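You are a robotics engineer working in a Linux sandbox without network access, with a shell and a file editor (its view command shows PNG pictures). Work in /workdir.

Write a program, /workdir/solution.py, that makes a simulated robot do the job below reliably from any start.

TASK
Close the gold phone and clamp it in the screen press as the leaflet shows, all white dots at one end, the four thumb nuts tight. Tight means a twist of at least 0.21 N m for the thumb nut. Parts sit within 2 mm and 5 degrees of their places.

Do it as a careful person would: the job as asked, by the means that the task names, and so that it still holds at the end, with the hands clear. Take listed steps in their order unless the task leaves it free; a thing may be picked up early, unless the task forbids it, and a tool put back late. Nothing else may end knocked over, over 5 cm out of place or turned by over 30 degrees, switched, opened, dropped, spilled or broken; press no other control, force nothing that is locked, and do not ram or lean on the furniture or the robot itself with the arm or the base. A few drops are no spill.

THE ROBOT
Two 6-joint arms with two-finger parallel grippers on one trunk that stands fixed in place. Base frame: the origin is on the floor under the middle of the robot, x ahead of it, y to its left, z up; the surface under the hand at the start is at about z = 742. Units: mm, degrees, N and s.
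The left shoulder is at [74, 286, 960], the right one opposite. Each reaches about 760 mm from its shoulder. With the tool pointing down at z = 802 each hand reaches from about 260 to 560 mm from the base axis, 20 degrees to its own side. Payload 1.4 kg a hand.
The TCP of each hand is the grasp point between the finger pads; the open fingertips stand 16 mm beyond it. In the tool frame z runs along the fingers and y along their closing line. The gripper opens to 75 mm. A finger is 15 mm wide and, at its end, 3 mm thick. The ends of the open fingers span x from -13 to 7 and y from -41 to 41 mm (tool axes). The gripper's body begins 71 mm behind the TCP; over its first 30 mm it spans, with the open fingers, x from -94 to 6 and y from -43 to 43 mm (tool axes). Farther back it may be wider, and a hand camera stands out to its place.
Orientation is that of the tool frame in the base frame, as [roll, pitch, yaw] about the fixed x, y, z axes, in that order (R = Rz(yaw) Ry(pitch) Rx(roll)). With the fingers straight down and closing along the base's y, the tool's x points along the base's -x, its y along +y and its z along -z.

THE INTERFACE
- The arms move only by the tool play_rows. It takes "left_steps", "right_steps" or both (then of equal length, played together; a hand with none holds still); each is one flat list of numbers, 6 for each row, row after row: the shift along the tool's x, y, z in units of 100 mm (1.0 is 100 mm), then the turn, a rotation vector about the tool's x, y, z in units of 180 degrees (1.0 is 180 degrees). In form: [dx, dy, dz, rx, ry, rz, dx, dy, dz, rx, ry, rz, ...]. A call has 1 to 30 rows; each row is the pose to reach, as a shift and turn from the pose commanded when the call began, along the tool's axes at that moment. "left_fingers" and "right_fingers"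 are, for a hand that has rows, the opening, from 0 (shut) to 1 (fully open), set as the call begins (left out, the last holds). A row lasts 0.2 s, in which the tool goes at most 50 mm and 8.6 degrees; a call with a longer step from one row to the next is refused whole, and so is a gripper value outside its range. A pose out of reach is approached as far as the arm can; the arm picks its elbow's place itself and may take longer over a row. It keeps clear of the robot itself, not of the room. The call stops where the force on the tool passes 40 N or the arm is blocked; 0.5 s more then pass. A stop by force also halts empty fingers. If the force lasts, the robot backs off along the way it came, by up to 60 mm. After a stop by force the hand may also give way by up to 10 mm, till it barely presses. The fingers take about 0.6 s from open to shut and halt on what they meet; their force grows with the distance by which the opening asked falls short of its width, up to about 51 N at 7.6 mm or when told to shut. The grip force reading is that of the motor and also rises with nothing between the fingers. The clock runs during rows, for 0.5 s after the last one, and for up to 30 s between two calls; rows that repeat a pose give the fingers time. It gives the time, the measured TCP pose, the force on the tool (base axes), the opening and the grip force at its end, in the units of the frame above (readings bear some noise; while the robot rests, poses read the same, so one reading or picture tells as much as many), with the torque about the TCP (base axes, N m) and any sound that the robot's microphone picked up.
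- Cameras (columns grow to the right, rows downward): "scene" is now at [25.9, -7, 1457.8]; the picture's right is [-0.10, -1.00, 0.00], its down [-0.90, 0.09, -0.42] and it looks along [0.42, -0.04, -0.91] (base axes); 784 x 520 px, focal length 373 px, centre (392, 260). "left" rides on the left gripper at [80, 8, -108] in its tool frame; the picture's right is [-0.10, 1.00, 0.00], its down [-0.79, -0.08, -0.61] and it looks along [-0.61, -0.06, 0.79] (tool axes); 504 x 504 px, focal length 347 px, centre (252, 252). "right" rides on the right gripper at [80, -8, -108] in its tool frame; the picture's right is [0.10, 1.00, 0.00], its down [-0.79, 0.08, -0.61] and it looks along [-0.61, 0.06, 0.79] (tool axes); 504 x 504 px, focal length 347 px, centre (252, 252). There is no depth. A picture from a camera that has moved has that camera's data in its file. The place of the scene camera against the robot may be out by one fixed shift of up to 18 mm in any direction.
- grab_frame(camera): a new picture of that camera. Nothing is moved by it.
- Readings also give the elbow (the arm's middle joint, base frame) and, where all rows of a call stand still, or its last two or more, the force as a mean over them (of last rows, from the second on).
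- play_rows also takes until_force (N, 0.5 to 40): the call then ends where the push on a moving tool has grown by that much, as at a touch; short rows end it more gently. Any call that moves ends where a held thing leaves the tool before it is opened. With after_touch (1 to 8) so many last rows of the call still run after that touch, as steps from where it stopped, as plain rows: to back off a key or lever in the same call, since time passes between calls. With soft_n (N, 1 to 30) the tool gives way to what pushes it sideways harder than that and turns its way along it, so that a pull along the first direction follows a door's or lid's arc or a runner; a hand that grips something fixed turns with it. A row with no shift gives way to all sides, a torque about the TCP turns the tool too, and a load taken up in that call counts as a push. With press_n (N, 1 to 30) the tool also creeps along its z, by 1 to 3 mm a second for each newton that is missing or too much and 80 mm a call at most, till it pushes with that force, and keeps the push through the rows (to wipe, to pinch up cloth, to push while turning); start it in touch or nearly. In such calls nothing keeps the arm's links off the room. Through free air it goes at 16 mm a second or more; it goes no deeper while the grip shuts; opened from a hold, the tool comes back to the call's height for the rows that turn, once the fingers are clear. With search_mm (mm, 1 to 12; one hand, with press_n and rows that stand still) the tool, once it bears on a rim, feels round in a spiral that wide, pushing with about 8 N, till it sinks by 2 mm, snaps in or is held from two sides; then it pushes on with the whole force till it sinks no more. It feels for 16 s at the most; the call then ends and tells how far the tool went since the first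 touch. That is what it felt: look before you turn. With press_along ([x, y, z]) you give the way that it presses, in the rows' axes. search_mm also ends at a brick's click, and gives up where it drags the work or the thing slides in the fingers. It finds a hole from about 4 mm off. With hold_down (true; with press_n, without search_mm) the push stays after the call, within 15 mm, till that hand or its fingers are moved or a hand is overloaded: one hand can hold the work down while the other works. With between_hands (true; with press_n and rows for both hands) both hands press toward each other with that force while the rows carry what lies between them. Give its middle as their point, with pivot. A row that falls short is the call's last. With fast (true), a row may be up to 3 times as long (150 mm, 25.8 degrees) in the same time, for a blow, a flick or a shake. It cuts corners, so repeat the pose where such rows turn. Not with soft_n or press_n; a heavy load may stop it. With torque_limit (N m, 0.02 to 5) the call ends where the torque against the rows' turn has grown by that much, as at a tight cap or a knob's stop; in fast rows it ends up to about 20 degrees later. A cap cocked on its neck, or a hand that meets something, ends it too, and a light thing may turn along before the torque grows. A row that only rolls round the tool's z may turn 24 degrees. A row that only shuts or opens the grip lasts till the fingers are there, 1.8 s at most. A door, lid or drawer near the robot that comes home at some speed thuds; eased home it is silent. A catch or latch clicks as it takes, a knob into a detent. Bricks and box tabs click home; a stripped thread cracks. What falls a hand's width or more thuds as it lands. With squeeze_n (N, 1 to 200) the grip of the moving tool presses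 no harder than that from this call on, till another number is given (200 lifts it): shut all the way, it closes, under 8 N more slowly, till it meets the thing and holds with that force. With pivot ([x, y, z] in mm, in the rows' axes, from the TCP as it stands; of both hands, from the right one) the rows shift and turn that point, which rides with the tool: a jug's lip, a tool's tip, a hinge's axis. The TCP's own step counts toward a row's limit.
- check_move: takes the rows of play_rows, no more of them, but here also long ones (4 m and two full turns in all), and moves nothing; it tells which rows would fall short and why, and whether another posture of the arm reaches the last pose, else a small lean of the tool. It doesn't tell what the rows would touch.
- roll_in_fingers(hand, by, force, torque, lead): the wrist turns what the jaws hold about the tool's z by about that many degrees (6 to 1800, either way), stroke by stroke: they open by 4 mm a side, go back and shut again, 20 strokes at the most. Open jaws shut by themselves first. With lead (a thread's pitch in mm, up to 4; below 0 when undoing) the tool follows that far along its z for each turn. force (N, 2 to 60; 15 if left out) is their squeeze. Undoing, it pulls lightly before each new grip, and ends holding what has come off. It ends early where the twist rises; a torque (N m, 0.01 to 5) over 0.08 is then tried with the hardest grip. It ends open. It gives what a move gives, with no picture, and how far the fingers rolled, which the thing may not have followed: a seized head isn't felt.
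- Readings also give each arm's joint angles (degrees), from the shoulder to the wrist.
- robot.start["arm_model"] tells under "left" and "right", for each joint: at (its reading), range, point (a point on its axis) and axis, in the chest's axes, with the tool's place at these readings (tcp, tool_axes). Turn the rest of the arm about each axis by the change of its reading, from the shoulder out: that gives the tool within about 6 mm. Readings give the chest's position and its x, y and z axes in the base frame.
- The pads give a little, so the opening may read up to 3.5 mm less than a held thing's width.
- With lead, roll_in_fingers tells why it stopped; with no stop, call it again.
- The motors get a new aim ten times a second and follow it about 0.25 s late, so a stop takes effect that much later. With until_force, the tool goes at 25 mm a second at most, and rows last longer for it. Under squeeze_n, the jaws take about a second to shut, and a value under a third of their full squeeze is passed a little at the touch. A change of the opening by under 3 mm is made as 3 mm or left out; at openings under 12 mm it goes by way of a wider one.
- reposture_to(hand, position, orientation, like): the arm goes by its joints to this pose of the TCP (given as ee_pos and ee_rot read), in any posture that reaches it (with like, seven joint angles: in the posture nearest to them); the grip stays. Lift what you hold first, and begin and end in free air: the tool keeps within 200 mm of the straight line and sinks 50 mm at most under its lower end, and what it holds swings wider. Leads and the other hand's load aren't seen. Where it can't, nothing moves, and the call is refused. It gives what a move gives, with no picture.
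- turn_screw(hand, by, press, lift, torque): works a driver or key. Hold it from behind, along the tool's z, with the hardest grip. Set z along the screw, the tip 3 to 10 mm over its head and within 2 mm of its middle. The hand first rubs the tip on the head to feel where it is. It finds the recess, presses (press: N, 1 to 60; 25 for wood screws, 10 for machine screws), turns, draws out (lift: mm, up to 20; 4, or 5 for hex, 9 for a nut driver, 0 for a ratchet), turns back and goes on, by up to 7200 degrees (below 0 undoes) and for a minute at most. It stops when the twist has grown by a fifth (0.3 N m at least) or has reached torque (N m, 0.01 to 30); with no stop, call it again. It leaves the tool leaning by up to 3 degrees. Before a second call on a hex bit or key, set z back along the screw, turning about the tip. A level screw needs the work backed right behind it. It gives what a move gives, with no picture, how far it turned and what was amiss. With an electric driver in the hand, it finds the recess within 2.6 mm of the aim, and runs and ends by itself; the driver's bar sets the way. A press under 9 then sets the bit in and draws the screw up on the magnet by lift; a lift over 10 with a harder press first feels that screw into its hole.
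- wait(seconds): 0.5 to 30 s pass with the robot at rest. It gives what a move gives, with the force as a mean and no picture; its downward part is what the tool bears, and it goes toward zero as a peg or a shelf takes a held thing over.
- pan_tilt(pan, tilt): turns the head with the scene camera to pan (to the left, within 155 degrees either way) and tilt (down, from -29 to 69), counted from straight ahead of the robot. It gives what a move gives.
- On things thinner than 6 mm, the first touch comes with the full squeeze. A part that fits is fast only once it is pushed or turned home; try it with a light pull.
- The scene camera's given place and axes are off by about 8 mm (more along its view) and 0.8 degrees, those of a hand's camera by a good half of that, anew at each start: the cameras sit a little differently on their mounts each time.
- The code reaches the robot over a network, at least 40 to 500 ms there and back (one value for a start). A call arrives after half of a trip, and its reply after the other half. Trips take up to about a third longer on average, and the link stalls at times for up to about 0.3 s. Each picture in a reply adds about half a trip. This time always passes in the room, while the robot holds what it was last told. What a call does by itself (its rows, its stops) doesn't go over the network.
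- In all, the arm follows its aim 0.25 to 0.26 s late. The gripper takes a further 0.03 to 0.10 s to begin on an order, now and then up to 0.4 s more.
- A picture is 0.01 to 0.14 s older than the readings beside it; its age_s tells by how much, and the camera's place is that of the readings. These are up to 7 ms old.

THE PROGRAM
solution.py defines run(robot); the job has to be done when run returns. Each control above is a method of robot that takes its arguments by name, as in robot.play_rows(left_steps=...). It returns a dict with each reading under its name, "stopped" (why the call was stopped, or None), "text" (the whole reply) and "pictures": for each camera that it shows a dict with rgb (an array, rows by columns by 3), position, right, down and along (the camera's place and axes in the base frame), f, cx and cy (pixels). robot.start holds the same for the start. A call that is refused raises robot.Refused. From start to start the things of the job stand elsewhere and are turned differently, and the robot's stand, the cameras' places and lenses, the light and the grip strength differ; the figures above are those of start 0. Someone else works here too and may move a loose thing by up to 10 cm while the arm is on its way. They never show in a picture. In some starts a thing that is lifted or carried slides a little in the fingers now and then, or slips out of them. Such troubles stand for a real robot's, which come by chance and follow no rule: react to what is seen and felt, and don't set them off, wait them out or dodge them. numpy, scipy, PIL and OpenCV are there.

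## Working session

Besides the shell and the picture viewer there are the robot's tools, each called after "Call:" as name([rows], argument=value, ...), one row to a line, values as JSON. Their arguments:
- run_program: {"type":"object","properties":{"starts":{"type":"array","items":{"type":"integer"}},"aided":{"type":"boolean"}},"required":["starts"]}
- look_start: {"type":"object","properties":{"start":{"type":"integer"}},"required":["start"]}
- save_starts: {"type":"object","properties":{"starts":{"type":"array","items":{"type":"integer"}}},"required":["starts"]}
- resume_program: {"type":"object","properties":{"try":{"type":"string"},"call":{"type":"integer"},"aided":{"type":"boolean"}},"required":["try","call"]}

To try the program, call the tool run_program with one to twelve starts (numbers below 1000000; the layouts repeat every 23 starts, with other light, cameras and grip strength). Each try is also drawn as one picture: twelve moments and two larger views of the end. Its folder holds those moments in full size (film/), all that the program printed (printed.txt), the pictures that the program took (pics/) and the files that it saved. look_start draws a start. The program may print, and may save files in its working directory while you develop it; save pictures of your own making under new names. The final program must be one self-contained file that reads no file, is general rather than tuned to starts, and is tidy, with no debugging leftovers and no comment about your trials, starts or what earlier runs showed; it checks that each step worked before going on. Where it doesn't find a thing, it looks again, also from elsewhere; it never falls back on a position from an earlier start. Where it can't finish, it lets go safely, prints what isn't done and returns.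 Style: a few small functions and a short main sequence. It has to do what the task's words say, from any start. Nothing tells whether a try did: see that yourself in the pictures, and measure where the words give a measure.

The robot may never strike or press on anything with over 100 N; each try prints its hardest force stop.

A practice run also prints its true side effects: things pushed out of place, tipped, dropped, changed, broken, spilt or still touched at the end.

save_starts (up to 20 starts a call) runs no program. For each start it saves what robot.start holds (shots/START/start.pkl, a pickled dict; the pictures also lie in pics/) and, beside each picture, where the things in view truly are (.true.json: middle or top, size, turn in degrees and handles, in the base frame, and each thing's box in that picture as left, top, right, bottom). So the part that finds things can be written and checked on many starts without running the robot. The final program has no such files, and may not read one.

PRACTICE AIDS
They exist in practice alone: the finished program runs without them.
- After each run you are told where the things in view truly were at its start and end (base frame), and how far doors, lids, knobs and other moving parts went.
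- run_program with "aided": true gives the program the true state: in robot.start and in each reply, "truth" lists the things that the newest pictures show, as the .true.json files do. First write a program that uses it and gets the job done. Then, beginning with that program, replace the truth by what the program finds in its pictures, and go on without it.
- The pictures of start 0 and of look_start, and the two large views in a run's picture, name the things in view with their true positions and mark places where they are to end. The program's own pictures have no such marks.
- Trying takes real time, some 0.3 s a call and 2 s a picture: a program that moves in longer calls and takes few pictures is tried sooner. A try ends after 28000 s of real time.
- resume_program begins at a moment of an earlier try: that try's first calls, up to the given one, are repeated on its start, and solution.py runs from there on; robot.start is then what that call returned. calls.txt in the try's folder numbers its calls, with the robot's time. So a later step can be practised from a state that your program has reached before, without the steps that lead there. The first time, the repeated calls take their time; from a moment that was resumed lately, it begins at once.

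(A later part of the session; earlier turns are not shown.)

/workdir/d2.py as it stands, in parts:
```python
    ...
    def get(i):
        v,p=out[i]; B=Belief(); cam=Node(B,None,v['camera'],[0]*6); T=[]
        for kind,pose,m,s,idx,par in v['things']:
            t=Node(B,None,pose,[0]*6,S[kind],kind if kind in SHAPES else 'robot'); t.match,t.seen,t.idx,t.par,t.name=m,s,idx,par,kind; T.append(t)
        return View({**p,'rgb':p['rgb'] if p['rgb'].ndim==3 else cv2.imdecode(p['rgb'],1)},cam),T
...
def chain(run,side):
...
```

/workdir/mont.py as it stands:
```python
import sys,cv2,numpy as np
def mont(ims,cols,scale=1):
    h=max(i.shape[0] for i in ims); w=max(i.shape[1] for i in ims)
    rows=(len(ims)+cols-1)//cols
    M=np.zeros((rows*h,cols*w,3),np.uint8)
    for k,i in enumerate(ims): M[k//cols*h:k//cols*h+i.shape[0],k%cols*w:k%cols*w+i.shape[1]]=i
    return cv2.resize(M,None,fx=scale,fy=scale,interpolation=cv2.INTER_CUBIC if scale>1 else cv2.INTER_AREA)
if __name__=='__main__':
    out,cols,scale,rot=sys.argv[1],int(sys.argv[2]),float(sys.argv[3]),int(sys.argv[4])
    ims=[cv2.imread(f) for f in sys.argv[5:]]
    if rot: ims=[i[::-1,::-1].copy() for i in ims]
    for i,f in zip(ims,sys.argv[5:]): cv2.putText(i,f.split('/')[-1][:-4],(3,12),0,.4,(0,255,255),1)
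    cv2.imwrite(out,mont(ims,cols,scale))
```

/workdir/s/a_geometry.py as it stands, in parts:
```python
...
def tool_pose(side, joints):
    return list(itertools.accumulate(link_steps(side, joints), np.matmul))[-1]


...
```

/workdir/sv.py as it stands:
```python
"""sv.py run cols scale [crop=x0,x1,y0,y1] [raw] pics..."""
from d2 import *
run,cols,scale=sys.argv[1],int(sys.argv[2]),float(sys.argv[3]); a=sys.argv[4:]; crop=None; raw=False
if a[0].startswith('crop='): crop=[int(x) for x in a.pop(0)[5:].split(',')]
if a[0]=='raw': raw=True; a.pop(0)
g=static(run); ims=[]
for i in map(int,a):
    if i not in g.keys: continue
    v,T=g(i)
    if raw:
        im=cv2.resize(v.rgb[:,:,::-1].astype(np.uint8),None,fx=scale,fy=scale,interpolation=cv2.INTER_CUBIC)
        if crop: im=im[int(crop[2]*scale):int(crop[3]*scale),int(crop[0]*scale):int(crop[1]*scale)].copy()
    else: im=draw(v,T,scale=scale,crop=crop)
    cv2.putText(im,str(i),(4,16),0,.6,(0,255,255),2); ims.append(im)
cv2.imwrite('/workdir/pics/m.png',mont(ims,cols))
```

Call:
run_program(starts=[1,2,5,6], aided=true)

```text
start 1: the program ran to its end; ended at 142 s after 74 calls; force stops 0; side effects: none; picture: runs/022_start1/film.png
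truly, at the start (base frame, mm): screen press base middle [533.0, 276.0, 770.0], turned -10.0 degrees; pressing pad middle [270.0, 258.0, 744.0], turned -46.0 degrees; open gold phone middle [654.0, 180.0, 745.0], turned 45.0 degrees; small logic board middle [415.0, 37.0, 744.0], turned -52.0 degrees; narrow silver battery middle [476.0, 98.0, 744.0], turned 18.0 degrees; small phone screen middle [718.0, 117.0, 751.0], turned 45.0 degrees; pressing pad middle [388.0, 175.0, 744.0], turned -51.0 degrees; press plate middle [403.0, 410.0, 756.0], turned 45.0 degrees; thumb nut middle [527.0, 46.0, 749.0], turned 100.0 degrees; thumb nut middle [634.0, 54.0, 749.0], turned -8.0 degrees; thumb nut middle [574.0, -47.0, 749.0], turned -21.0 degrees; thumb nut middle [283.0, 338.0, 749.0], turned -47.0 degrees; shield can middle [194.0, 392.0, 744.0], turned -45.0 degrees; tablet main board middle [223.0, 470.0, 751.0], turned -45.0 degrees; tablet battery middle [325.0, 516.0, 745.0], turned -45.0 degrees; tablet battery middle [269.0, 573.0, 745.0], turned -45.0 degrees
truly, at the end (base frame, mm): screen press base middle [533.0, 276.0, 770.0], turned -10.0 degrees; pressing pad middle [270.0, 258.0, 744.0], turned -46.0 degrees; open gold phone middle [640.0, 187.0, 745.0], turned 29.0 degrees; small logic board middle [415.0, 37.0, 744.0], turned -52.0 degrees; narrow silver battery middle [476.0, 98.0, 744.0], turned 18.0 degrees; small phone screen middle [717.0, 117.0, 751.0], turned 45.0 degrees; pressing pad middle [388.0, 175.0, 744.0], turned -51.0 degrees; press plate middle [403.0, 410.0, 756.0], turned 45.0 degrees; thumb nut middle [527.0, 46.0, 749.0], turned 100.0 degrees; thumb nut middle [634.0, 54.0, 749.0], turned -8.0 degrees; thumb nut middle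 [574.0, -47.0, 749.0], turned -21.0 degrees; thumb nut middle [283.0, 338.0, 749.0], turned -47.0 degrees; press leaflet middle [687.0, 456.0, 873.0], turned -43.0 degrees
Not done: the screen is not in its place

start 2: the program ran to its end; ended at 146 s after 75 calls; force stops 0; side effects: none; picture: runs/022_start2/film.png
truly, at the start (base frame, mm): screen press base middle [473.0, 276.0, 770.0], turned -150.0 degrees; pressing pad middle [280.0, 301.0, 744.0], turned -131.0 degrees; open gold phone middle [610.0, 226.0, 745.0], turned 49.0 degrees; small logic board middle [524.0, 20.0, 744.0], turned -107.0 degrees; narrow silver battery middle [501.0, 158.0, 744.0], turned 39.0 degrees; small phone screen middle [682.0, 152.0, 751.0], turned 45.0 degrees; pressing pad middle [349.0, 122.0, 744.0], turned -75.0 degrees; press plate middle [368.0, 446.0, 756.0], turned 47.0 degrees; thumb nut middle [576.0, 123.0, 749.0], turned 157.0 degrees; thumb nut middle [516.0, 97.0, 749.0], turned 51.0 degrees; thumb nut middle [592.0, -22.0, 747.0], turned -100.0 degrees; thumb nut middle [240.0, 351.0, 749.0], turned -51.0 degrees; tablet main board middle [187.0, 506.0, 751.0], turned -45.0 degrees; tablet battery middle [290.0, 552.0, 745.0], turned -45.0 degrees
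truly, at the end (base frame, mm): screen press base middle [473.0, 276.0, 770.0], turned -150.0 degrees; pressing pad middle [280.0, 301.0, 744.0], turned -131.0 degrees; open gold phone middle [597.0, 245.0, 745.0], turned 37.0 degrees; small logic board middle [524.0, 20.0, 744.0], turned -107.0 degrees; narrow silver battery middle [501.0, 158.0, 744.0], turned 39.0 degrees; small phone screen middle [680.0, 158.0, 751.0], turned 52.0 degrees; pressing pad middle [349.0, 122.0, 744.0], turned -75.0 degrees; press plate middle [368.0, 446.0, 756.0], turned 47.0 degrees; thumb nut middle [576.0, 123.0, 749.0], turned 157.0 degrees; thumb nut middle [516.0, 97.0, 749.0], turned 51.0 degrees; thumb nut middle [592.0, -22.0, 747.0], turned -100.0 degrees; thumb nut middle [240.0, 351.0, 749.0], turned -51.0 degrees; press leaflet middle [658.0, 491.0, 873.0], turned -40.0 degrees
Not done: the screen has moved

start 5: the program ran to its end; ended at 152 s after 84 calls; force stops 0; side effects: none; picture: runs/022_start5/film.png
truly, at the start (base frame, mm): screen press base middle [494.0, 186.0, 770.0], turned 136.0 degrees; pressing pad middle [247.0, 148.0, 744.0], turned -42.0 degrees; open gold phone middle [621.0, 77.0, 745.0], turned 38.0 degrees; small logic board middle [697.0, -43.0, 744.0], turned -95.0 degrees; narrow silver battery middle [398.0, -40.0, 744.0], turned 44.0 degrees; small phone screen middle [682.0, 11.0, 751.0], turned 45.0 degrees; pressing pad middle [389.0, 75.0, 744.0], turned -68.0 degrees; press plate middle [368.0, 304.0, 756.0], turned 45.0 degrees; thumb nut middle [484.0, -24.0, 749.0], turned 63.0 degrees; thumb nut middle [575.0, -59.0, 749.0], turned 115.0 degrees; thumb nut middle [451.0, -71.0, 749.0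], turned 94.0 degrees; thumb nut middle [271.0, 231.0, 749.0], turned -165.0 degrees; tablet battery middle [290.0, 410.0, 745.0], turned -45.0 degrees; tablet main board middle [187.0, 364.0, 751.0], turned -45.0 degrees; tablet battery middle [233.0, 467.0, 745.0], turned -45.0 degrees; press leaflet middle [691.0, 331.0, 873.0], turned -44.0 degrees
truly, at the end (base frame, mm): screen press base middle [494.0, 186.0, 770.0], turned 136.0 degrees; pressing pad middle [247.0, 148.0, 744.0], turned -42.0 degrees; open gold phone middle [621.0, 77.0, 745.0], turned 38.0 degrees; small logic board middle [697.0, -43.0, 744.0], turned -95.0 degrees; narrow silver battery middle [398.0, -40.0, 744.0], turned 44.0 degrees; small phone screen middle [687.0, 4.0, 751.0], turned 5.0 degrees; pressing pad middle [389.0, 75.0, 744.0], turned -68.0 degrees; press plate middle [368.0, 304.0, 756.0], turned 45.0 degrees; thumb nut middle [484.0, -24.0, 749.0], turned 63.0 degrees; thumb nut middle [575.0, -59.0, 749.0], turned 115.0 degrees; thumb nut middle [451.0, -71.0, 749.0], turned 94.0 degrees; thumb nut middle [271.0, 231.0, 749.0], turned -165.0 degrees; tablet main board middle [187.0, 364.0, 751.0], turned -45.0 degrees; tablet battery middle [233.0, 467.0, 745.0], turned -45.0 degrees; tablet battery middle [290.0, 410.0, 745.0], turned -45.0 degrees; open tablet middle [92.0, 573.0, 755.0], turned -45.0 degrees
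Not done: the board is not in its place

start 6: the program ran to its end; ended at 203 s after 94 calls; force stops 0; side effects: none; picture: runs/022_start6/film.png
truly, at the start (base frame, mm): screen press base middle [450.0, 239.0, 770.0], turned 56.0 degrees; pressing pad middle [230.0, 230.0, 744.0], turned -45.0 degrees; open gold phone middle [617.0, 145.0, 745.0], turned 39.0 degrees; small logic board middle [691.0, 13.0, 743.0], turned -119.0 degrees; narrow silver battery middle [518.0, 101.0, 744.0], turned -52.0 degrees; small phone screen middle [674.0, 86.0, 751.0], turned 43.0 degrees; pressing pad middle [339.0, 120.0, 744.0], turned -45.0 degrees; press plate middle [368.0, 375.0, 756.0], turned 45.0 degrees; thumb nut middle [450.0, 74.0, 749.0], turned 98.0 degrees; thumb nut middle [537.0, 5.0, 749.0], turned 69.0 degrees; thumb nut middle [504.0, -41.0, 749.0], turned -158.0 degrees; thumb nut middle [258.0, 299.0, 749.0], turned -87.0 degrees; tablet battery middle [290.0, 481.0, 745.0], turned -45.0 degrees; tablet main board middle [187.0, 435.0, 751.0], turned -45.0 degrees; tablet battery middle [233.0, 537.0, 745.0], turned -45.0 degrees; press leaflet middle [687.0, 376.0, 873.0], turned -44.0 degrees
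truly, at the end (base frame, mm): screen press base middle [450.0, 239.0, 770.0], turned 56.0 degrees; pressing pad middle [230.0, 230.0, 744.0], turned -45.0 degrees; open gold phone middle [617.0, 145.0, 745.0], turned 39.0 degrees; small logic board middle [689.0, 9.0, 743.0], turned -127.0 degrees; narrow silver battery middle [518.0, 101.0, 744.0], turned -52.0 degrees; small phone screen middle [674.0, 86.0, 751.0], turned 43.0 degrees; pressing pad middle [339.0, 120.0, 744.0], turned -45.0 degrees; press plate middle [368.0, 375.0, 756.0], turned 45.0 degrees; thumb nut middle [450.0, 74.0, 749.0], turned 98.0 degrees; thumb nut middle [537.0, 5.0, 749.0], turned 69.0 degrees; thumb nut middle [504.0, -41.0, 749.0], turned -158.0 degrees; thumb nut middle [258.0, 299.0, 749.0], turned -87.0 degrees; press leaflet middle [687.0, 376.0, 873.0], turned -44.0 degrees
Not done: the board is not in its place
```

```bash
cd /workdir; for s in 1 2 5 6; do echo == $s; grep -v "steer\|route\| pic " runs/022_start$s/log.txt | sed -n '/calibrated/,$p' | grep -v "effort [pnb][alu]" | cut -c1-170; done
```

```text
== 1
[28 57s] MARK calibrated
[28 57s] effort screen inf
[28 57s] effort phone 1.81
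[28 57s] effort board 0.01
[28 57s] effort screen inf
[28 57s] drag screen left [-73.61  42.5    0.  ] 1.43 0.12 [-17.  67.  55.   4. -18. -62.]
[38 76s]   pick miss [ 0.19  0.03  1.09 -0.17  0.37 -0.03]
[42 84s]   second look [np.float64(0.018279010035507606), np.float64(0.7797450061841186)] [np.float64(0.005964971572450421), np.float64(0.7813421453788832)]
[42 84s] find screen [714.66 119.2  746.57] -131.66 0.44 95.97 0.44
[42 84s] find screen [688.86 149.55 746.57] 44.34 0.26 66.31 0.39
[42 84s] find screen [688.86 149.55 746.57] -135.66 0.45 51.19 0.38
[42 84s] find screen [706.22 118.37 749.  ] -131.66 0.63 96.18 0.49
[42 84s] find screen [690.62 150.03 746.42] 44.34 0.01 65.69 0.44
[42 84s] find screen [690.62 150.03 746.42] -135.66 0.43 56.72 0.43
[42 84s] MARK dragged
[42 84s] effort screen inf
[42 84s] drag screen left [-73.61  42.5    0.  ] 0.67 0.01 [-12.  66.  56.   2.   2. -47.]
[45 89s]   second look [np.float64(0.4265679994975423)] [np.float64(0.464461890195763)]
[45 89s] find screen [715.74 116.24 751.05] 42.50 0.62 83.04 0.67
[45 89s] find screen [714.23 116.24 751.05] -137.50 0.52 88.20 0.63
[45 89s] find screen [720.23 116.66 749.  ] 42.50 0.75 88.48 0.72
[45 89s] find screen [718.67 116.66 749.  ] -137.50 0.52 88.96 0.68
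[45 89s] TROUBLE the screen has moved
[45 89s] MARK trouble
[48 96s] effort screen inf
[48 96s] drag screen left [-82.1  22.    0. ] 1.41 0.09 [-12.  70.  48.   5.   2. -47.]
[54 105s]   pick miss [-0.06  0.82 -0.2  -0.09  0.32 -0.03]
[58 112s] REVERSED phone
[58 112s] REVERSED phone
[58 112s]   second look [np.float64(0.06972049671775558), np.float64(0.679036362173876)] [np.float64(0.040030919149109084), np.float64(0.681474400231254)]
[58 112s] find screen [708.31 119.64 747.23] -135.36 0.39 51.54 0.46
[58 112s] find screen [685.54 146.95 747.23] 44.64 0.34 67.27 0.41
[58 112s] find screen [685.54 146.95 747.23] -135.36 0.62 67.99 0.40
[58 112s] find screen [701.5  119.73 749.  ] -135.36 0.39 67.19 0.51
[58 112s] find screen [689.78 147.5  748.65] 44.64 0.36 67.02 0.46
[58 112s] find screen [689.78 147.5  748.65] -135.36 0.62 68.07 0.45
[58 112s] MARK dragged
[58 112s] effort screen inf
[58 112s] drag screen left [-70.   0.   0.] 0.55 0.12 [-10.  62.  60.   9.   2. -47.]
[61 119s]   second look [np.float64(0.0)] [np.float64(0.006398379895558339)]
[61 119s] find screen [729.16 163.09 747.17] -40.38 0.34 84.74 0.45
[61 119s] find screen [721.57 119.08 747.17] 51.62 0.74 92.47 0.44
[61 119s] find screen [730.68 164.61 747.17] 135.62 0.44 87.84 0.43
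[61 119s] find screen [725.19 162.37 748.83] -40.38 0.31 84.00 0.50
[61 119s] find screen [717.77 119.3  749.  ] 51.62 0.63 89.73 0.49
[61 119s] find screen [726.68 163.85 748.83] 135.62 0.44 88.86 0.48
[61 119s] TROUBLE the screen has moved
[61 119s] MARK trouble
[64 126s] effort screen inf
[64 126s] drag screen left [-82.1  22.    0. ] 1.43 0.08 [-12.  70.  48.   5.   2. -47.]
[70 135s]   pick miss [-0.01 -0.89 -0.05 -0.11 -0.15 -0.13]
[74 142s]   second look [np.float64(0.007538822051671863), np.float64(0.6963093802002921)] [np.float64(0.005413302487565153), np.float64(0.6947333780317676)]
[74 142s] find screen [710.44 118.95 747.29] -135.18 0.41 50.53 0.46
[74 142s] find screen [684.64 147.79 747.29] 44.82 0.35 68.61 0.45
[74 142s] find screen [686.16 149.31 747.29] -135.18 0.61 69.09 0.43
[74 142s] find screen [704.1  119.08 749.  ] -135.18 0.57 61.04 0.51
[74 142s] find screen [688.88 148.33 745.75] 44.82 0.33 66.37 0.50
[74 142s] find screen [690.43 149.88 745.67] -135.18 0.59 67.13 0.48
[74 142s] MARK dragged
== 2
[28 56s] MARK calibrated
[28 56s] effort screen inf
[28 56s] effort phone 0.54
[28 56s] effort board 0.23
[28 56s] effort screen inf
[28 56s] drag screen left [-60.1  60.1   0. ] 0.71 0.03 [-10.  64.  50.  24.   2. -44.]
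[38 74s]   pick miss [-0.64  0.03  0.17 -0.65  0.14 -0.19]
[42 81s]   second look [np.float64(0.029471036029010925), np.float64(0.5981610922546002)] [np.float64(0.003910153486498871), np.float64(0.3962348429457158)]
[42 81s] find screen [699.55 151.42 748.34] -131.46 0.34 94.16 0.38
[42 81s] find screen [707.14 163.56 748.34] 44.54 0.40 95.69 0.37
[42 81s] find screen [691.96 145.35 748.34] 52.54 0.36 98.56 0.37
[42 81s] find screen [698.08 151.68 749.  ] -131.46 0.33 95.95 0.43
[42 81s] find screen [705.61 163.72 749.  ] 44.54 0.36 93.97 0.42
[42 81s] find screen [690.56 145.65 749.  ] 52.54 0.05 99.40 0.42
[42 81s] MARK dragged
[42 81s] effort screen inf
[42 81s] drag screen left [-6.47 24.15  0.  ] 0.01 0.01 [-17.  55.  66.  27.  -4.  87.]
[45 89s]   second look [np.float64(0.00704734811931447)] [np.float64(0.0)]
[45 89s] find screen [731.42 157.49 748.34] -135.46 0.42 95.79 0.43
[45 89s] find screen [731.42 159.01 748.34] 44.54 0.49 74.00 0.43
[45 89s] find screen [751.15 163.56 748.34] 148.54 0.04 94.03 0.39
[45 89s] find screen [730.9  158.02 747.72] -135.46 0.42 91.59 0.48
[45 89s] find screen [730.9  159.53 747.72] 44.54 0.32 66.78 0.48
[45 89s] find screen [750.54 164.06 748.68] 148.54 0.03 91.27 0.44
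[45 89s] TROUBLE the screen is not where it was
[45 89s] MARK trouble
[52 102s] find screen [713.04 150.31 742.04] 52.54 0.79 32.61 0.79
[52 102s] find screen [711.36 148.63 742.04] -127.46 0.50 31.77 0.67
[52 102s] find screen [721.45 160.4  742.04] -127.46 0.70 28.73 0.64
[52 102s] find screen [706.73 149.03 749.  ] 52.54 0.80 33.17 0.84
[52 102s] find screen [705.06 147.37 749.  ] -127.46 0.52 32.39 0.72
[52 102s] find screen [715.06 159.03 749.  ] -127.46 0.70 29.31 0.69
[52 102s] effort screen inf
[52 102s] drag screen left [-60.62  35.     0.  ] 0.49 0.01 [-10.  60.  70.  -7.   2. -44.]
[62 120s]   pick miss [-1.04 -0.19 -0.78  0.48  0.44  0.01]
[66 126s]   second look [np.float64(0.019450428865799417)] [np.float64(0.0)]
[66 126s] find screen [695.29 154.39 746.  ] -128.95 0.42 64.05 0.45
[66 126s] find screen [675.56 184.74 746.  ] 51.05 0.33 72.33 0.43
[66 126s] find screen [675.56 184.74 746.  ] -128.95 0.55 75.61 0.42
[66 126s] find screen [685.18 154.73 748.25] -128.95 0.70 71.85 0.50
[66 126s] find screen [675.58 184.75 748.7 ] 51.05 0.34 74.89 0.48
[66 126s] find screen [675.58 184.75 748.7 ] -128.95 0.54 76.75 0.47
[66 126s] MARK dragged
[66 126s] effort screen 2.37
[69 132s]   second look [np.float64(0.497882632871664)] [np.float64(0.5803701494043537)]
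[69 132s] find screen [708.49 136.27 751.02] -132.15 0.59 71.73 0.57
[69 132s] find screen [708.49 137.78 751.02] 47.85 0.31 75.95 0.54
[69 132s] find screen [697.87 125.64 751.02] -136.15 0.58 83.41 0.52
[69 132s] find screen [712.65 139.7  749.  ] -132.15 0.60 76.46 0.62
[69 132s] find screen [712.65 141.26 749.  ] 47.85 0.15 77.07 0.59
[69 132s] find screen [701.69 128.74 749.  ] -136.15 0.57 82.54 0.57
[69 132s] TROUBLE the screen has moved
[69 132s] MARK trouble
[72 138s] effort screen inf
[72 138s] drag screen left [-60.1  60.1   0. ] 0.84 0.01 [-11.  65.  53.  11.   1. -44.]
[75 145s]   second look [np.float64(0.4106717243091063)] [np.float64(0.4272036362384326)]
[75 145s] find screen [707.18 150.81 749.95] 52.30 0.67 60.12 0.52
[75 145s] find screen [707.18 150.81 749.95] -127.70 0.19 82.20 0.48
[75 145s] find screen [737.53 167.5  749.95] -43.70 0.33 91.53 0.41
[75 145s] find screen [708.54 151.28 749.  ] 52.30 0.67 59.92 0.57
[75 145s] find screen [708.54 151.28 749.  ] -127.70 0.39 82.68 0.53
[75 145s] find screen [739.25 168.17 749.  ] -43.70 0.07 94.08 0.46
[75 145s] TROUBLE the screen has moved
[75 145s] MARK trouble
== 5
[30 60s] MARK calibrated
[30 60s] effort screen 1.63
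[30 60s] effort phone 1.24
[30 60s] effort board inf
[30 60s] effort board inf
[30 60s] drag board right [-82.1  22.    0. ] 0.83 0.30 [ 26.  73.  45.   9.   4. -46.]
[38 79s]   pick miss [-0.2   0.02  0.12 -0.01  0.55  0.2 ]
[42 86s] REVERSED phone
[42 86s] REVERSED phone
[42 86s]   second look [np.float64(0.008020088919526882)] [np.float64(0.0034085505116342317)]
[42 86s] find board [674.82 -44.03 748.88] -102.69 0.40 114.83 0.46
[42 86s] find board [672.82 -43.03 748.88] -86.69 0.56 106.33 0.38
[42 86s] find board [675.82 -46.03 748.88] -118.69 0.34 117.13 0.35
[42 86s] find board [682.98 -39.75 745.89] -102.69 0.00 97.26 0.51
[42 86s] find board [680.88 -38.7  746.54] -86.69 0.34 99.02 0.43
[42 86s] find board [701.15 -33.14 741.22] -118.69 0.43 101.07 0.40
[42 86s] MARK dragged
[42 86s] effort board inf
[42 86s] drag board right [-34.64 -20.     0.  ] 0.76 0.02 [ 26.  67.  56.   4.   4. -46.]
[45 91s]   second look [np.float64(0.21767151872574794)] [np.float64(0.21366961444867894)]
[45 91s] find board [685.42 -44.18 748.11] -96.60 0.48 125.66 0.54
[45 91s] find board [697.51 -32.78 741.4 ] -96.60 0.64 124.38 0.59
[45 91s] TROUBLE the board has moved
[45 91s] MARK trouble
[48 96s] effort board inf
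[48 96s] drag board right [-82.1 -22.    0. ] 0.87 0.45 [ 26.  77.  35.  14.   5. -45.]
[51 100s]   second look [np.float64(0.5847393950014471)] [np.float64(0.5812314871802321)]
[51 100s] find board [693.36 -32.82 741.28] -102.07 0.57 104.23 0.52
[51 100s] find board [692.36 -32.82 741.28] -86.07 0.59 121.02 0.38
[51 100s] find board [691.35 -35.07 745.92] -102.07 0.00 119.45 0.57
[51 100s] find board [686.92 -38.99 745.89] -86.07 0.11 109.61 0.43
[57 109s]   pick miss [-0.64  0.14 -0.48 -0.41 -0.24 -0.13]
[61 116s]   second look [np.float64(0.0041020754260368735)] [np.float64(0.003220013771558127)]
[61 116s] find board [693.52 -33.82 741.87] -96.24 0.69 109.74 0.34
[61 116s] find board [695.52 -33.82 741.87] -112.24 0.56 116.55 0.25
[61 116s] find board [691.52 -31.82 741.87] -8.24 0.34 103.81 0.25
[61 116s] find board [682.81 -41.04 745.89] -96.24 0.02 108.02 0.39
[61 116s] find board [684.69 -41.04 745.9 ] -112.24 0.11 125.50 0.30
[61 116s] find board [680.93 -39.16 746.55] -8.24 0.06 104.58 0.30
[61 116s] MARK dragged
[61 116s] effort board inf
[61 116s] drag board right [-82.1  22.    0. ] 0.86 0.26 [ 26.  74.  42.  11.   4. -45.]
[64 120s]   second look [np.float64(0.5814364629914032)] [np.float64(0.5927160683472623)]
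[64 120s] find board [692.71 -35.82 741.71] -102.26 0.56 119.50 0.51
[64 120s] find board [691.71 -35.82 741.71] -86.26 0.58 126.60 0.38
[64 120s] find board [694.9  -33.64 741.48] -102.26 0.56 119.02 0.56
[64 120s] find board [690.06 -37.47 741.53] -86.26 0.57 126.78 0.43
[70 129s]   pick miss [ 0.02 -0.16  0.18 -0.05  0.44 -0.11]
[74 136s]   second look [np.float64(0.017956383674421043)] [np.float64(0.007951994308984018)]
[74 136s] find board [675.32 -44.52 748.72] -102.70 0.40 114.42 0.48
[74 136s] find board [674.32 -43.52 748.72] -86.70 0.58 99.38 0.38
[74 136s] find board [676.32 -45.52 748.72] -118.70 0.34 116.74 0.34
[74 136s] find board [683.11 -40.53 745.91] -102.70 0.00 92.41 0.53
[74 136s] find board [682.07 -39.48 746.41] -86.70 0.08 101.99 0.43
[74 136s] find board [701.44 -32.89 741.22] -118.70 0.42 99.74 0.39
[74 136s] MARK dragged
[74 136s] effort board inf
[74 136s] drag board right [-73.61 -42.5    0.  ] 0.76 0.02 [ 26.  67.  55.   4.   4. -46.]
[77 140s]   second look [np.float64(0.22484254367076784)] [np.float64(0.6626207145233286)]
[80 145s]   pick miss [ 0.5   0.14  0.42  0.04  0.02 -0.22]
[84 152s]   second look [np.float64(0.004871770866738935)] [np.float64(0.0)]
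[84 152s] find board [692.12 -34.41 741.88] -92.75 0.73 101.65 0.25
[84 152s] find board [690.12 -33.41 741.88] 171.25 0.41 86.73 0.23
[84 152s] find board [694.12 -22.41 741.88] 83.25 0.33 76.33 0.22
[84 152s] find board [680.85 -43.85 745.89] -92.75 0.14 107.54 0.30
[84 152s] find board [678.97 -42.91 746.27] 171.25 0.15 77.04 0.28
[84 152s] find board [682.73 -32.58 747.39] 83.25 0.29 68.85 0.27
[84 152s] MARK dragged
== 6
[29 70s] MARK calibrated
[29 70s] effort screen 1.57
[29 70s] effort phone 1.08
[29 70s] effort board inf
[29 70s] effort board inf
[29 70s] drag board left [-67.61 -18.12   0.  ] 0.82 0.12 [-29.  75.  41.  10.  -4.  49.]
[38 94s]   pick miss [-0.8  -0.16 -0.18  0.01  0.48  0.22]
[42 101s]   second look [np.float64(0.09791760796504705)] [np.float64(0.006346443507524714)]
[42 101s] find board [670.5   -7.33 742.09] -119.28 0.68 64.92 0.23
[42 101s] find board [656.5  -24.33 742.09] 56.72 0.09 83.61 0.18
[42 101s] find board [671.5   -8.33 742.09] -135.28 0.20 70.32 0.17
[42 101s] find board [675.88 -10.65 741.11] -119.28 0.64 65.07 0.28
[42 101s] find board [661.42 -28.21 740.13] 56.72 0.08 67.34 0.23
[42 101s] find board [676.92 -11.68 740.15] -135.28 0.22 68.86 0.22
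[42 101s] MARK dragged
[42 101s] effort board inf
[42 101s] drag board left [-67.61 -18.12   0.  ] 0.87 0.10 [-29.  74.  42.  10.  -4.  49.]
[52 120s]   pick miss [ 0.17 -0.2   0.37  0.02  0.02 -0.13]
[56 127s]   second look [np.float64(0.04393094829354177)] [np.float64(0.0026623145632877214)]
[56 127s] find board [671.38  -7.6  742.1 ] -119.28 0.69 66.25 0.23
[56 127s] find board [691.38  18.4  742.1 ] -47.28 0.21 80.85 0.16
[56 127s] find board [677.03 -11.27 741.09] -119.28 0.66 63.11 0.28
[56 127s] find board [661.45  31.44 750.54] -47.28 0.06 105.45 0.21
[56 127s] MARK dragged
[56 127s] effort board inf
[56 127s] drag board left [-67.61 -18.12   0.  ] 0.89 0.11 [-29.  75.  41.  10.  -4.  49.]
[67 148s]   pick miss [-0.54  0.61 -0.51 -0.02  0.2  -0.13]
[71 155s]   second look [np.float64(0.052903251889195896)] [np.float64(0.006181053449799968)]
[71 155s] find board [671.83  -7.98 742.09] -118.84 0.68 67.32 0.23
[71 155s] find board [691.83  18.02 742.09] -46.84 0.22 84.85 0.18
[71 155s] find board [652.83 -20.98 742.09] 49.16 0.15 75.45 0.18
[71 155s] find board [677.14 -11.41 741.1 ] -118.84 0.65 64.10 0.28
[71 155s] find board [663.52  30.18 750.54] -46.84 0.08 108.44 0.23
[71 155s] find board [650.8  -19.3  741.69] 49.16 0.09 81.56 0.23
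[71 155s] MARK dragged
[71 155s] effort board inf
[71 155s] drag board left [-60.62 -35.     0.  ] 0.88 0.19 [-25.  75.  41.  19.  14. 105.]
[81 176s]   pick miss [-0.34  0.28 -0.75  0.13  0.33  0.06]
[85 183s]   second look [np.float64(0.0)] [np.float64(0.0)]
[85 183s] find board [672.33 -13.15 742.07] -127.91 0.88 146.72 0.55
[85 183s] find board [659.33 -30.15 742.07] 48.09 0.39 147.65 0.43
[85 183s] find board [673.39 -14.92 741.1 ] -127.91 0.88 146.35 0.60
[85 183s] find board [660.17 -32.21 740.15] 48.09 0.39 121.54 0.48
[85 183s] MARK dragged
[85 183s] effort board inf
[85 183s] drag board left [-67.61 -18.12   0.  ] 0.87 0.14 [-31.  75.  40.  18.  -4.  88.]
[90 194s]   pick miss [-0.17 -0.17  0.75  0.23 -0.21  0.24]
[94 202s]   second look [np.float64(0.004252793683629761)] [np.float64(0.043862450352383925)]
[94 202s] find board [669.61 -12.21 742.1 ] -128.81 0.87 121.27 0.61
[94 202s] find board [671.72 -14.05 741.17] -128.81 0.88 120.82 0.66
[94 202s] MARK dragged
```

```bash
cd /workdir && python3 - <<'E'
from d2 import *
for run,side in (('022_start1','left'),('022_start5','right'),('022_start6','left')):
    print(run)
    for c in chain(run,side):
        if 37<=c['n']<=42:
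            r=c['r']; T=[t for t in r.get('truth',[]) if t['name'] in('small phone screen','small logic board')]
            print(c['n'],len(c['Q']),'cmd',tool_pose(side,c['Q'][-1])[:3,3],'meas',r[side+'_ee_pos'],'F',r[side+'_wrist_force'],[(t['centre'],t['yaw'],t['tilt']) for t in T])
E
grep " pic " runs/022_start1/log.txt | cut -c1-30 | tr '\n' ' '; python3 sv.py 022_start1 3 1 10 11 12 13 14 15
```

```text
022_start1
37 4 cmd [694.9  126.94 759.91] meas [697.9, 126.5, 772.4] F [-0.4, -0.8, 1.1] [([415.0, 37.0, 744.0], -52.0, 5), ([718.0, 117.0, 751.0], 45.0, 0)]
38 4 cmd [694.84 129.23 758.42] meas [697.4, 126.9, 770.0] F [-1.5, 0.7, 1.7] [([415.0, 37.0, 744.0], -52.0, 5), ([718.0, 117.0, 751.0], 45.0, 0)]
39 2 cmd [672.41 133.93 728.74] meas [696.2, 125.3, 768.7] F [4.1, 0.0, 2.1] [([415.0, 37.0, 744.0], -52.0, 5), ([718.0, 117.0, 751.0], 45.0, 0)]
40 21 cmd [599.62 175.78 736.86] meas [618.4, 159.8, 760.5] F [1.2, -2.7, 1.2] [([415.0, 37.0, 744.0], -52.0, 5), ([717.0, 118.0, 751.0], 45.0, 0)]
41 5 cmd [616.39 160.38 795.24] meas [618.1, 158.7, 789.8] F [3.0, -0.3, -1.5] [([415.0, 37.0, 744.0], -52.0, 5), ([717.0, 118.0, 751.0], 45.0, 0)]
022_start5
37 4 cmd [677.17 -46.56 742.22] meas [680.4, -41.7, 756.7] F [-4.1, -1.8, 2.0] [([697.0, -43.0, 744.0], -95.0, 4), ([682.0, 11.0, 751.0], 45.0, 0)]
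38 4 cmd [679.9  -46.72 742.41] meas [682.0, -42.9, 755.9] F [-2.1, -0.9, 0.6] [([698.0, -43.0, 744.0], -95.0, 4), ([682.0, 11.0, 751.0], 45.0, 0)]
39 2 cmd [657.55 -52.74 715.08] meas [680.3, -42.4, 754.4] F [4.8, 3.1, 2.9] [([697.0, -43.0, 744.0], -94.0, 0), ([682.0, 11.0, 751.0], 45.0, 0)]
40 21 cmd [577.82 -32.37 724.2 ] meas [605.4, -33.8, 751.0] F [4.4, 0.3, 0.3] [([698.0, -43.0, 744.0], -95.0, 4), ([687.0, 3.0, 751.0], 5.0, 0)]
41 5 cmd [603.83 -34.9  786.23] meas [603.8, -36.7, 778.0] F [0.6, 0.2, -1.0] [([698.0, -43.0, 744.0], -95.0, 4), ([687.0, 3.0, 751.0], 5.0, 0)]
022_start6
37 4 cmd [671.45  14.04 744.58] meas [673.8, 10.8, 756.4] F [-1.8, 1.8, 2.1] [([691.0, 13.0, 743.0], -119.0, 4), ([674.0, 86.0, 751.0], 43.0, 0)]
38 4 cmd [671.39  14.75 744.06] meas [674.4, 11.5, 756.3] F [-5.3, 2.6, 3.0] [([691.0, 13.0, 743.0], -119.0, 4), ([674.0, 86.0, 751.0], 43.0, 0)]
39 2 cmd [651.17  22.3  714.94] meas [672.6, 10.6, 754.6] F [-1.0, -0.3, 3.2] [([691.0, 13.0, 743.0], -119.0, 4), ([674.0, 86.0, 751.0], 43.0, 0)]
40 16 cmd [585.82   4.36 723.84] meas [614.3, 1.4, 753.0] F [5.4, -1.9, 1.7] [([691.0, 13.0, 743.0], -118.0, 4), ([674.0, 86.0, 751.0], 43.0, 0)]
41 6 cmd [612.89   2.23 788.28] meas [614.3, 2.9, 782.2] F [3.7, -1.6, -1.4] [([691.0, 13.0, 743.0], -118.0, 4), ([674.0, 86.0, 751.0], 43.0, 0)]
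[5 8s]   pic 1 mat:0.98/20 bas [7 23s]   pic 2 mat:1.00/10 ro [10 28s]   pic 3 mat:0.98/13 r [12 30s]   pic 4 mat:0.98/13 r [15 35s]   pic 5 mat:1.00/14 r [19 42s]   pic 6 mat:0.91/13 r [22 47s]   pic 7 mat:0.74/11 r [25 53s]   pic 8 mat:1.00/10 r [28 57s]   pic 9 mat:0.97/13 r [31 67s]   pic 10 mat:1.00/6 r [42 84s]   pic 11 mat:0.41/7 r [42 84s]   pic 11 mat:0.39/7 r [45 89s]   pic 12 mat:0.91/7 r [45 89s]   pic 12 mat:0.95/7 r [51 100s]   pic 13 robot:0.01/ [58 112s]   pic 14 mat:0.48/6  [58 112s]   pic 14 mat:0.49/6  [61 119s]   pic 15 mat:0.92/9  [61 119s]   pic 15 mat:0.92/9  [67 130s]   pic 16 robot:0.01/ [74 142s]   pic 17 mat:0.44/6  [74 142s]   pic 17 mat:0.41/6  
```

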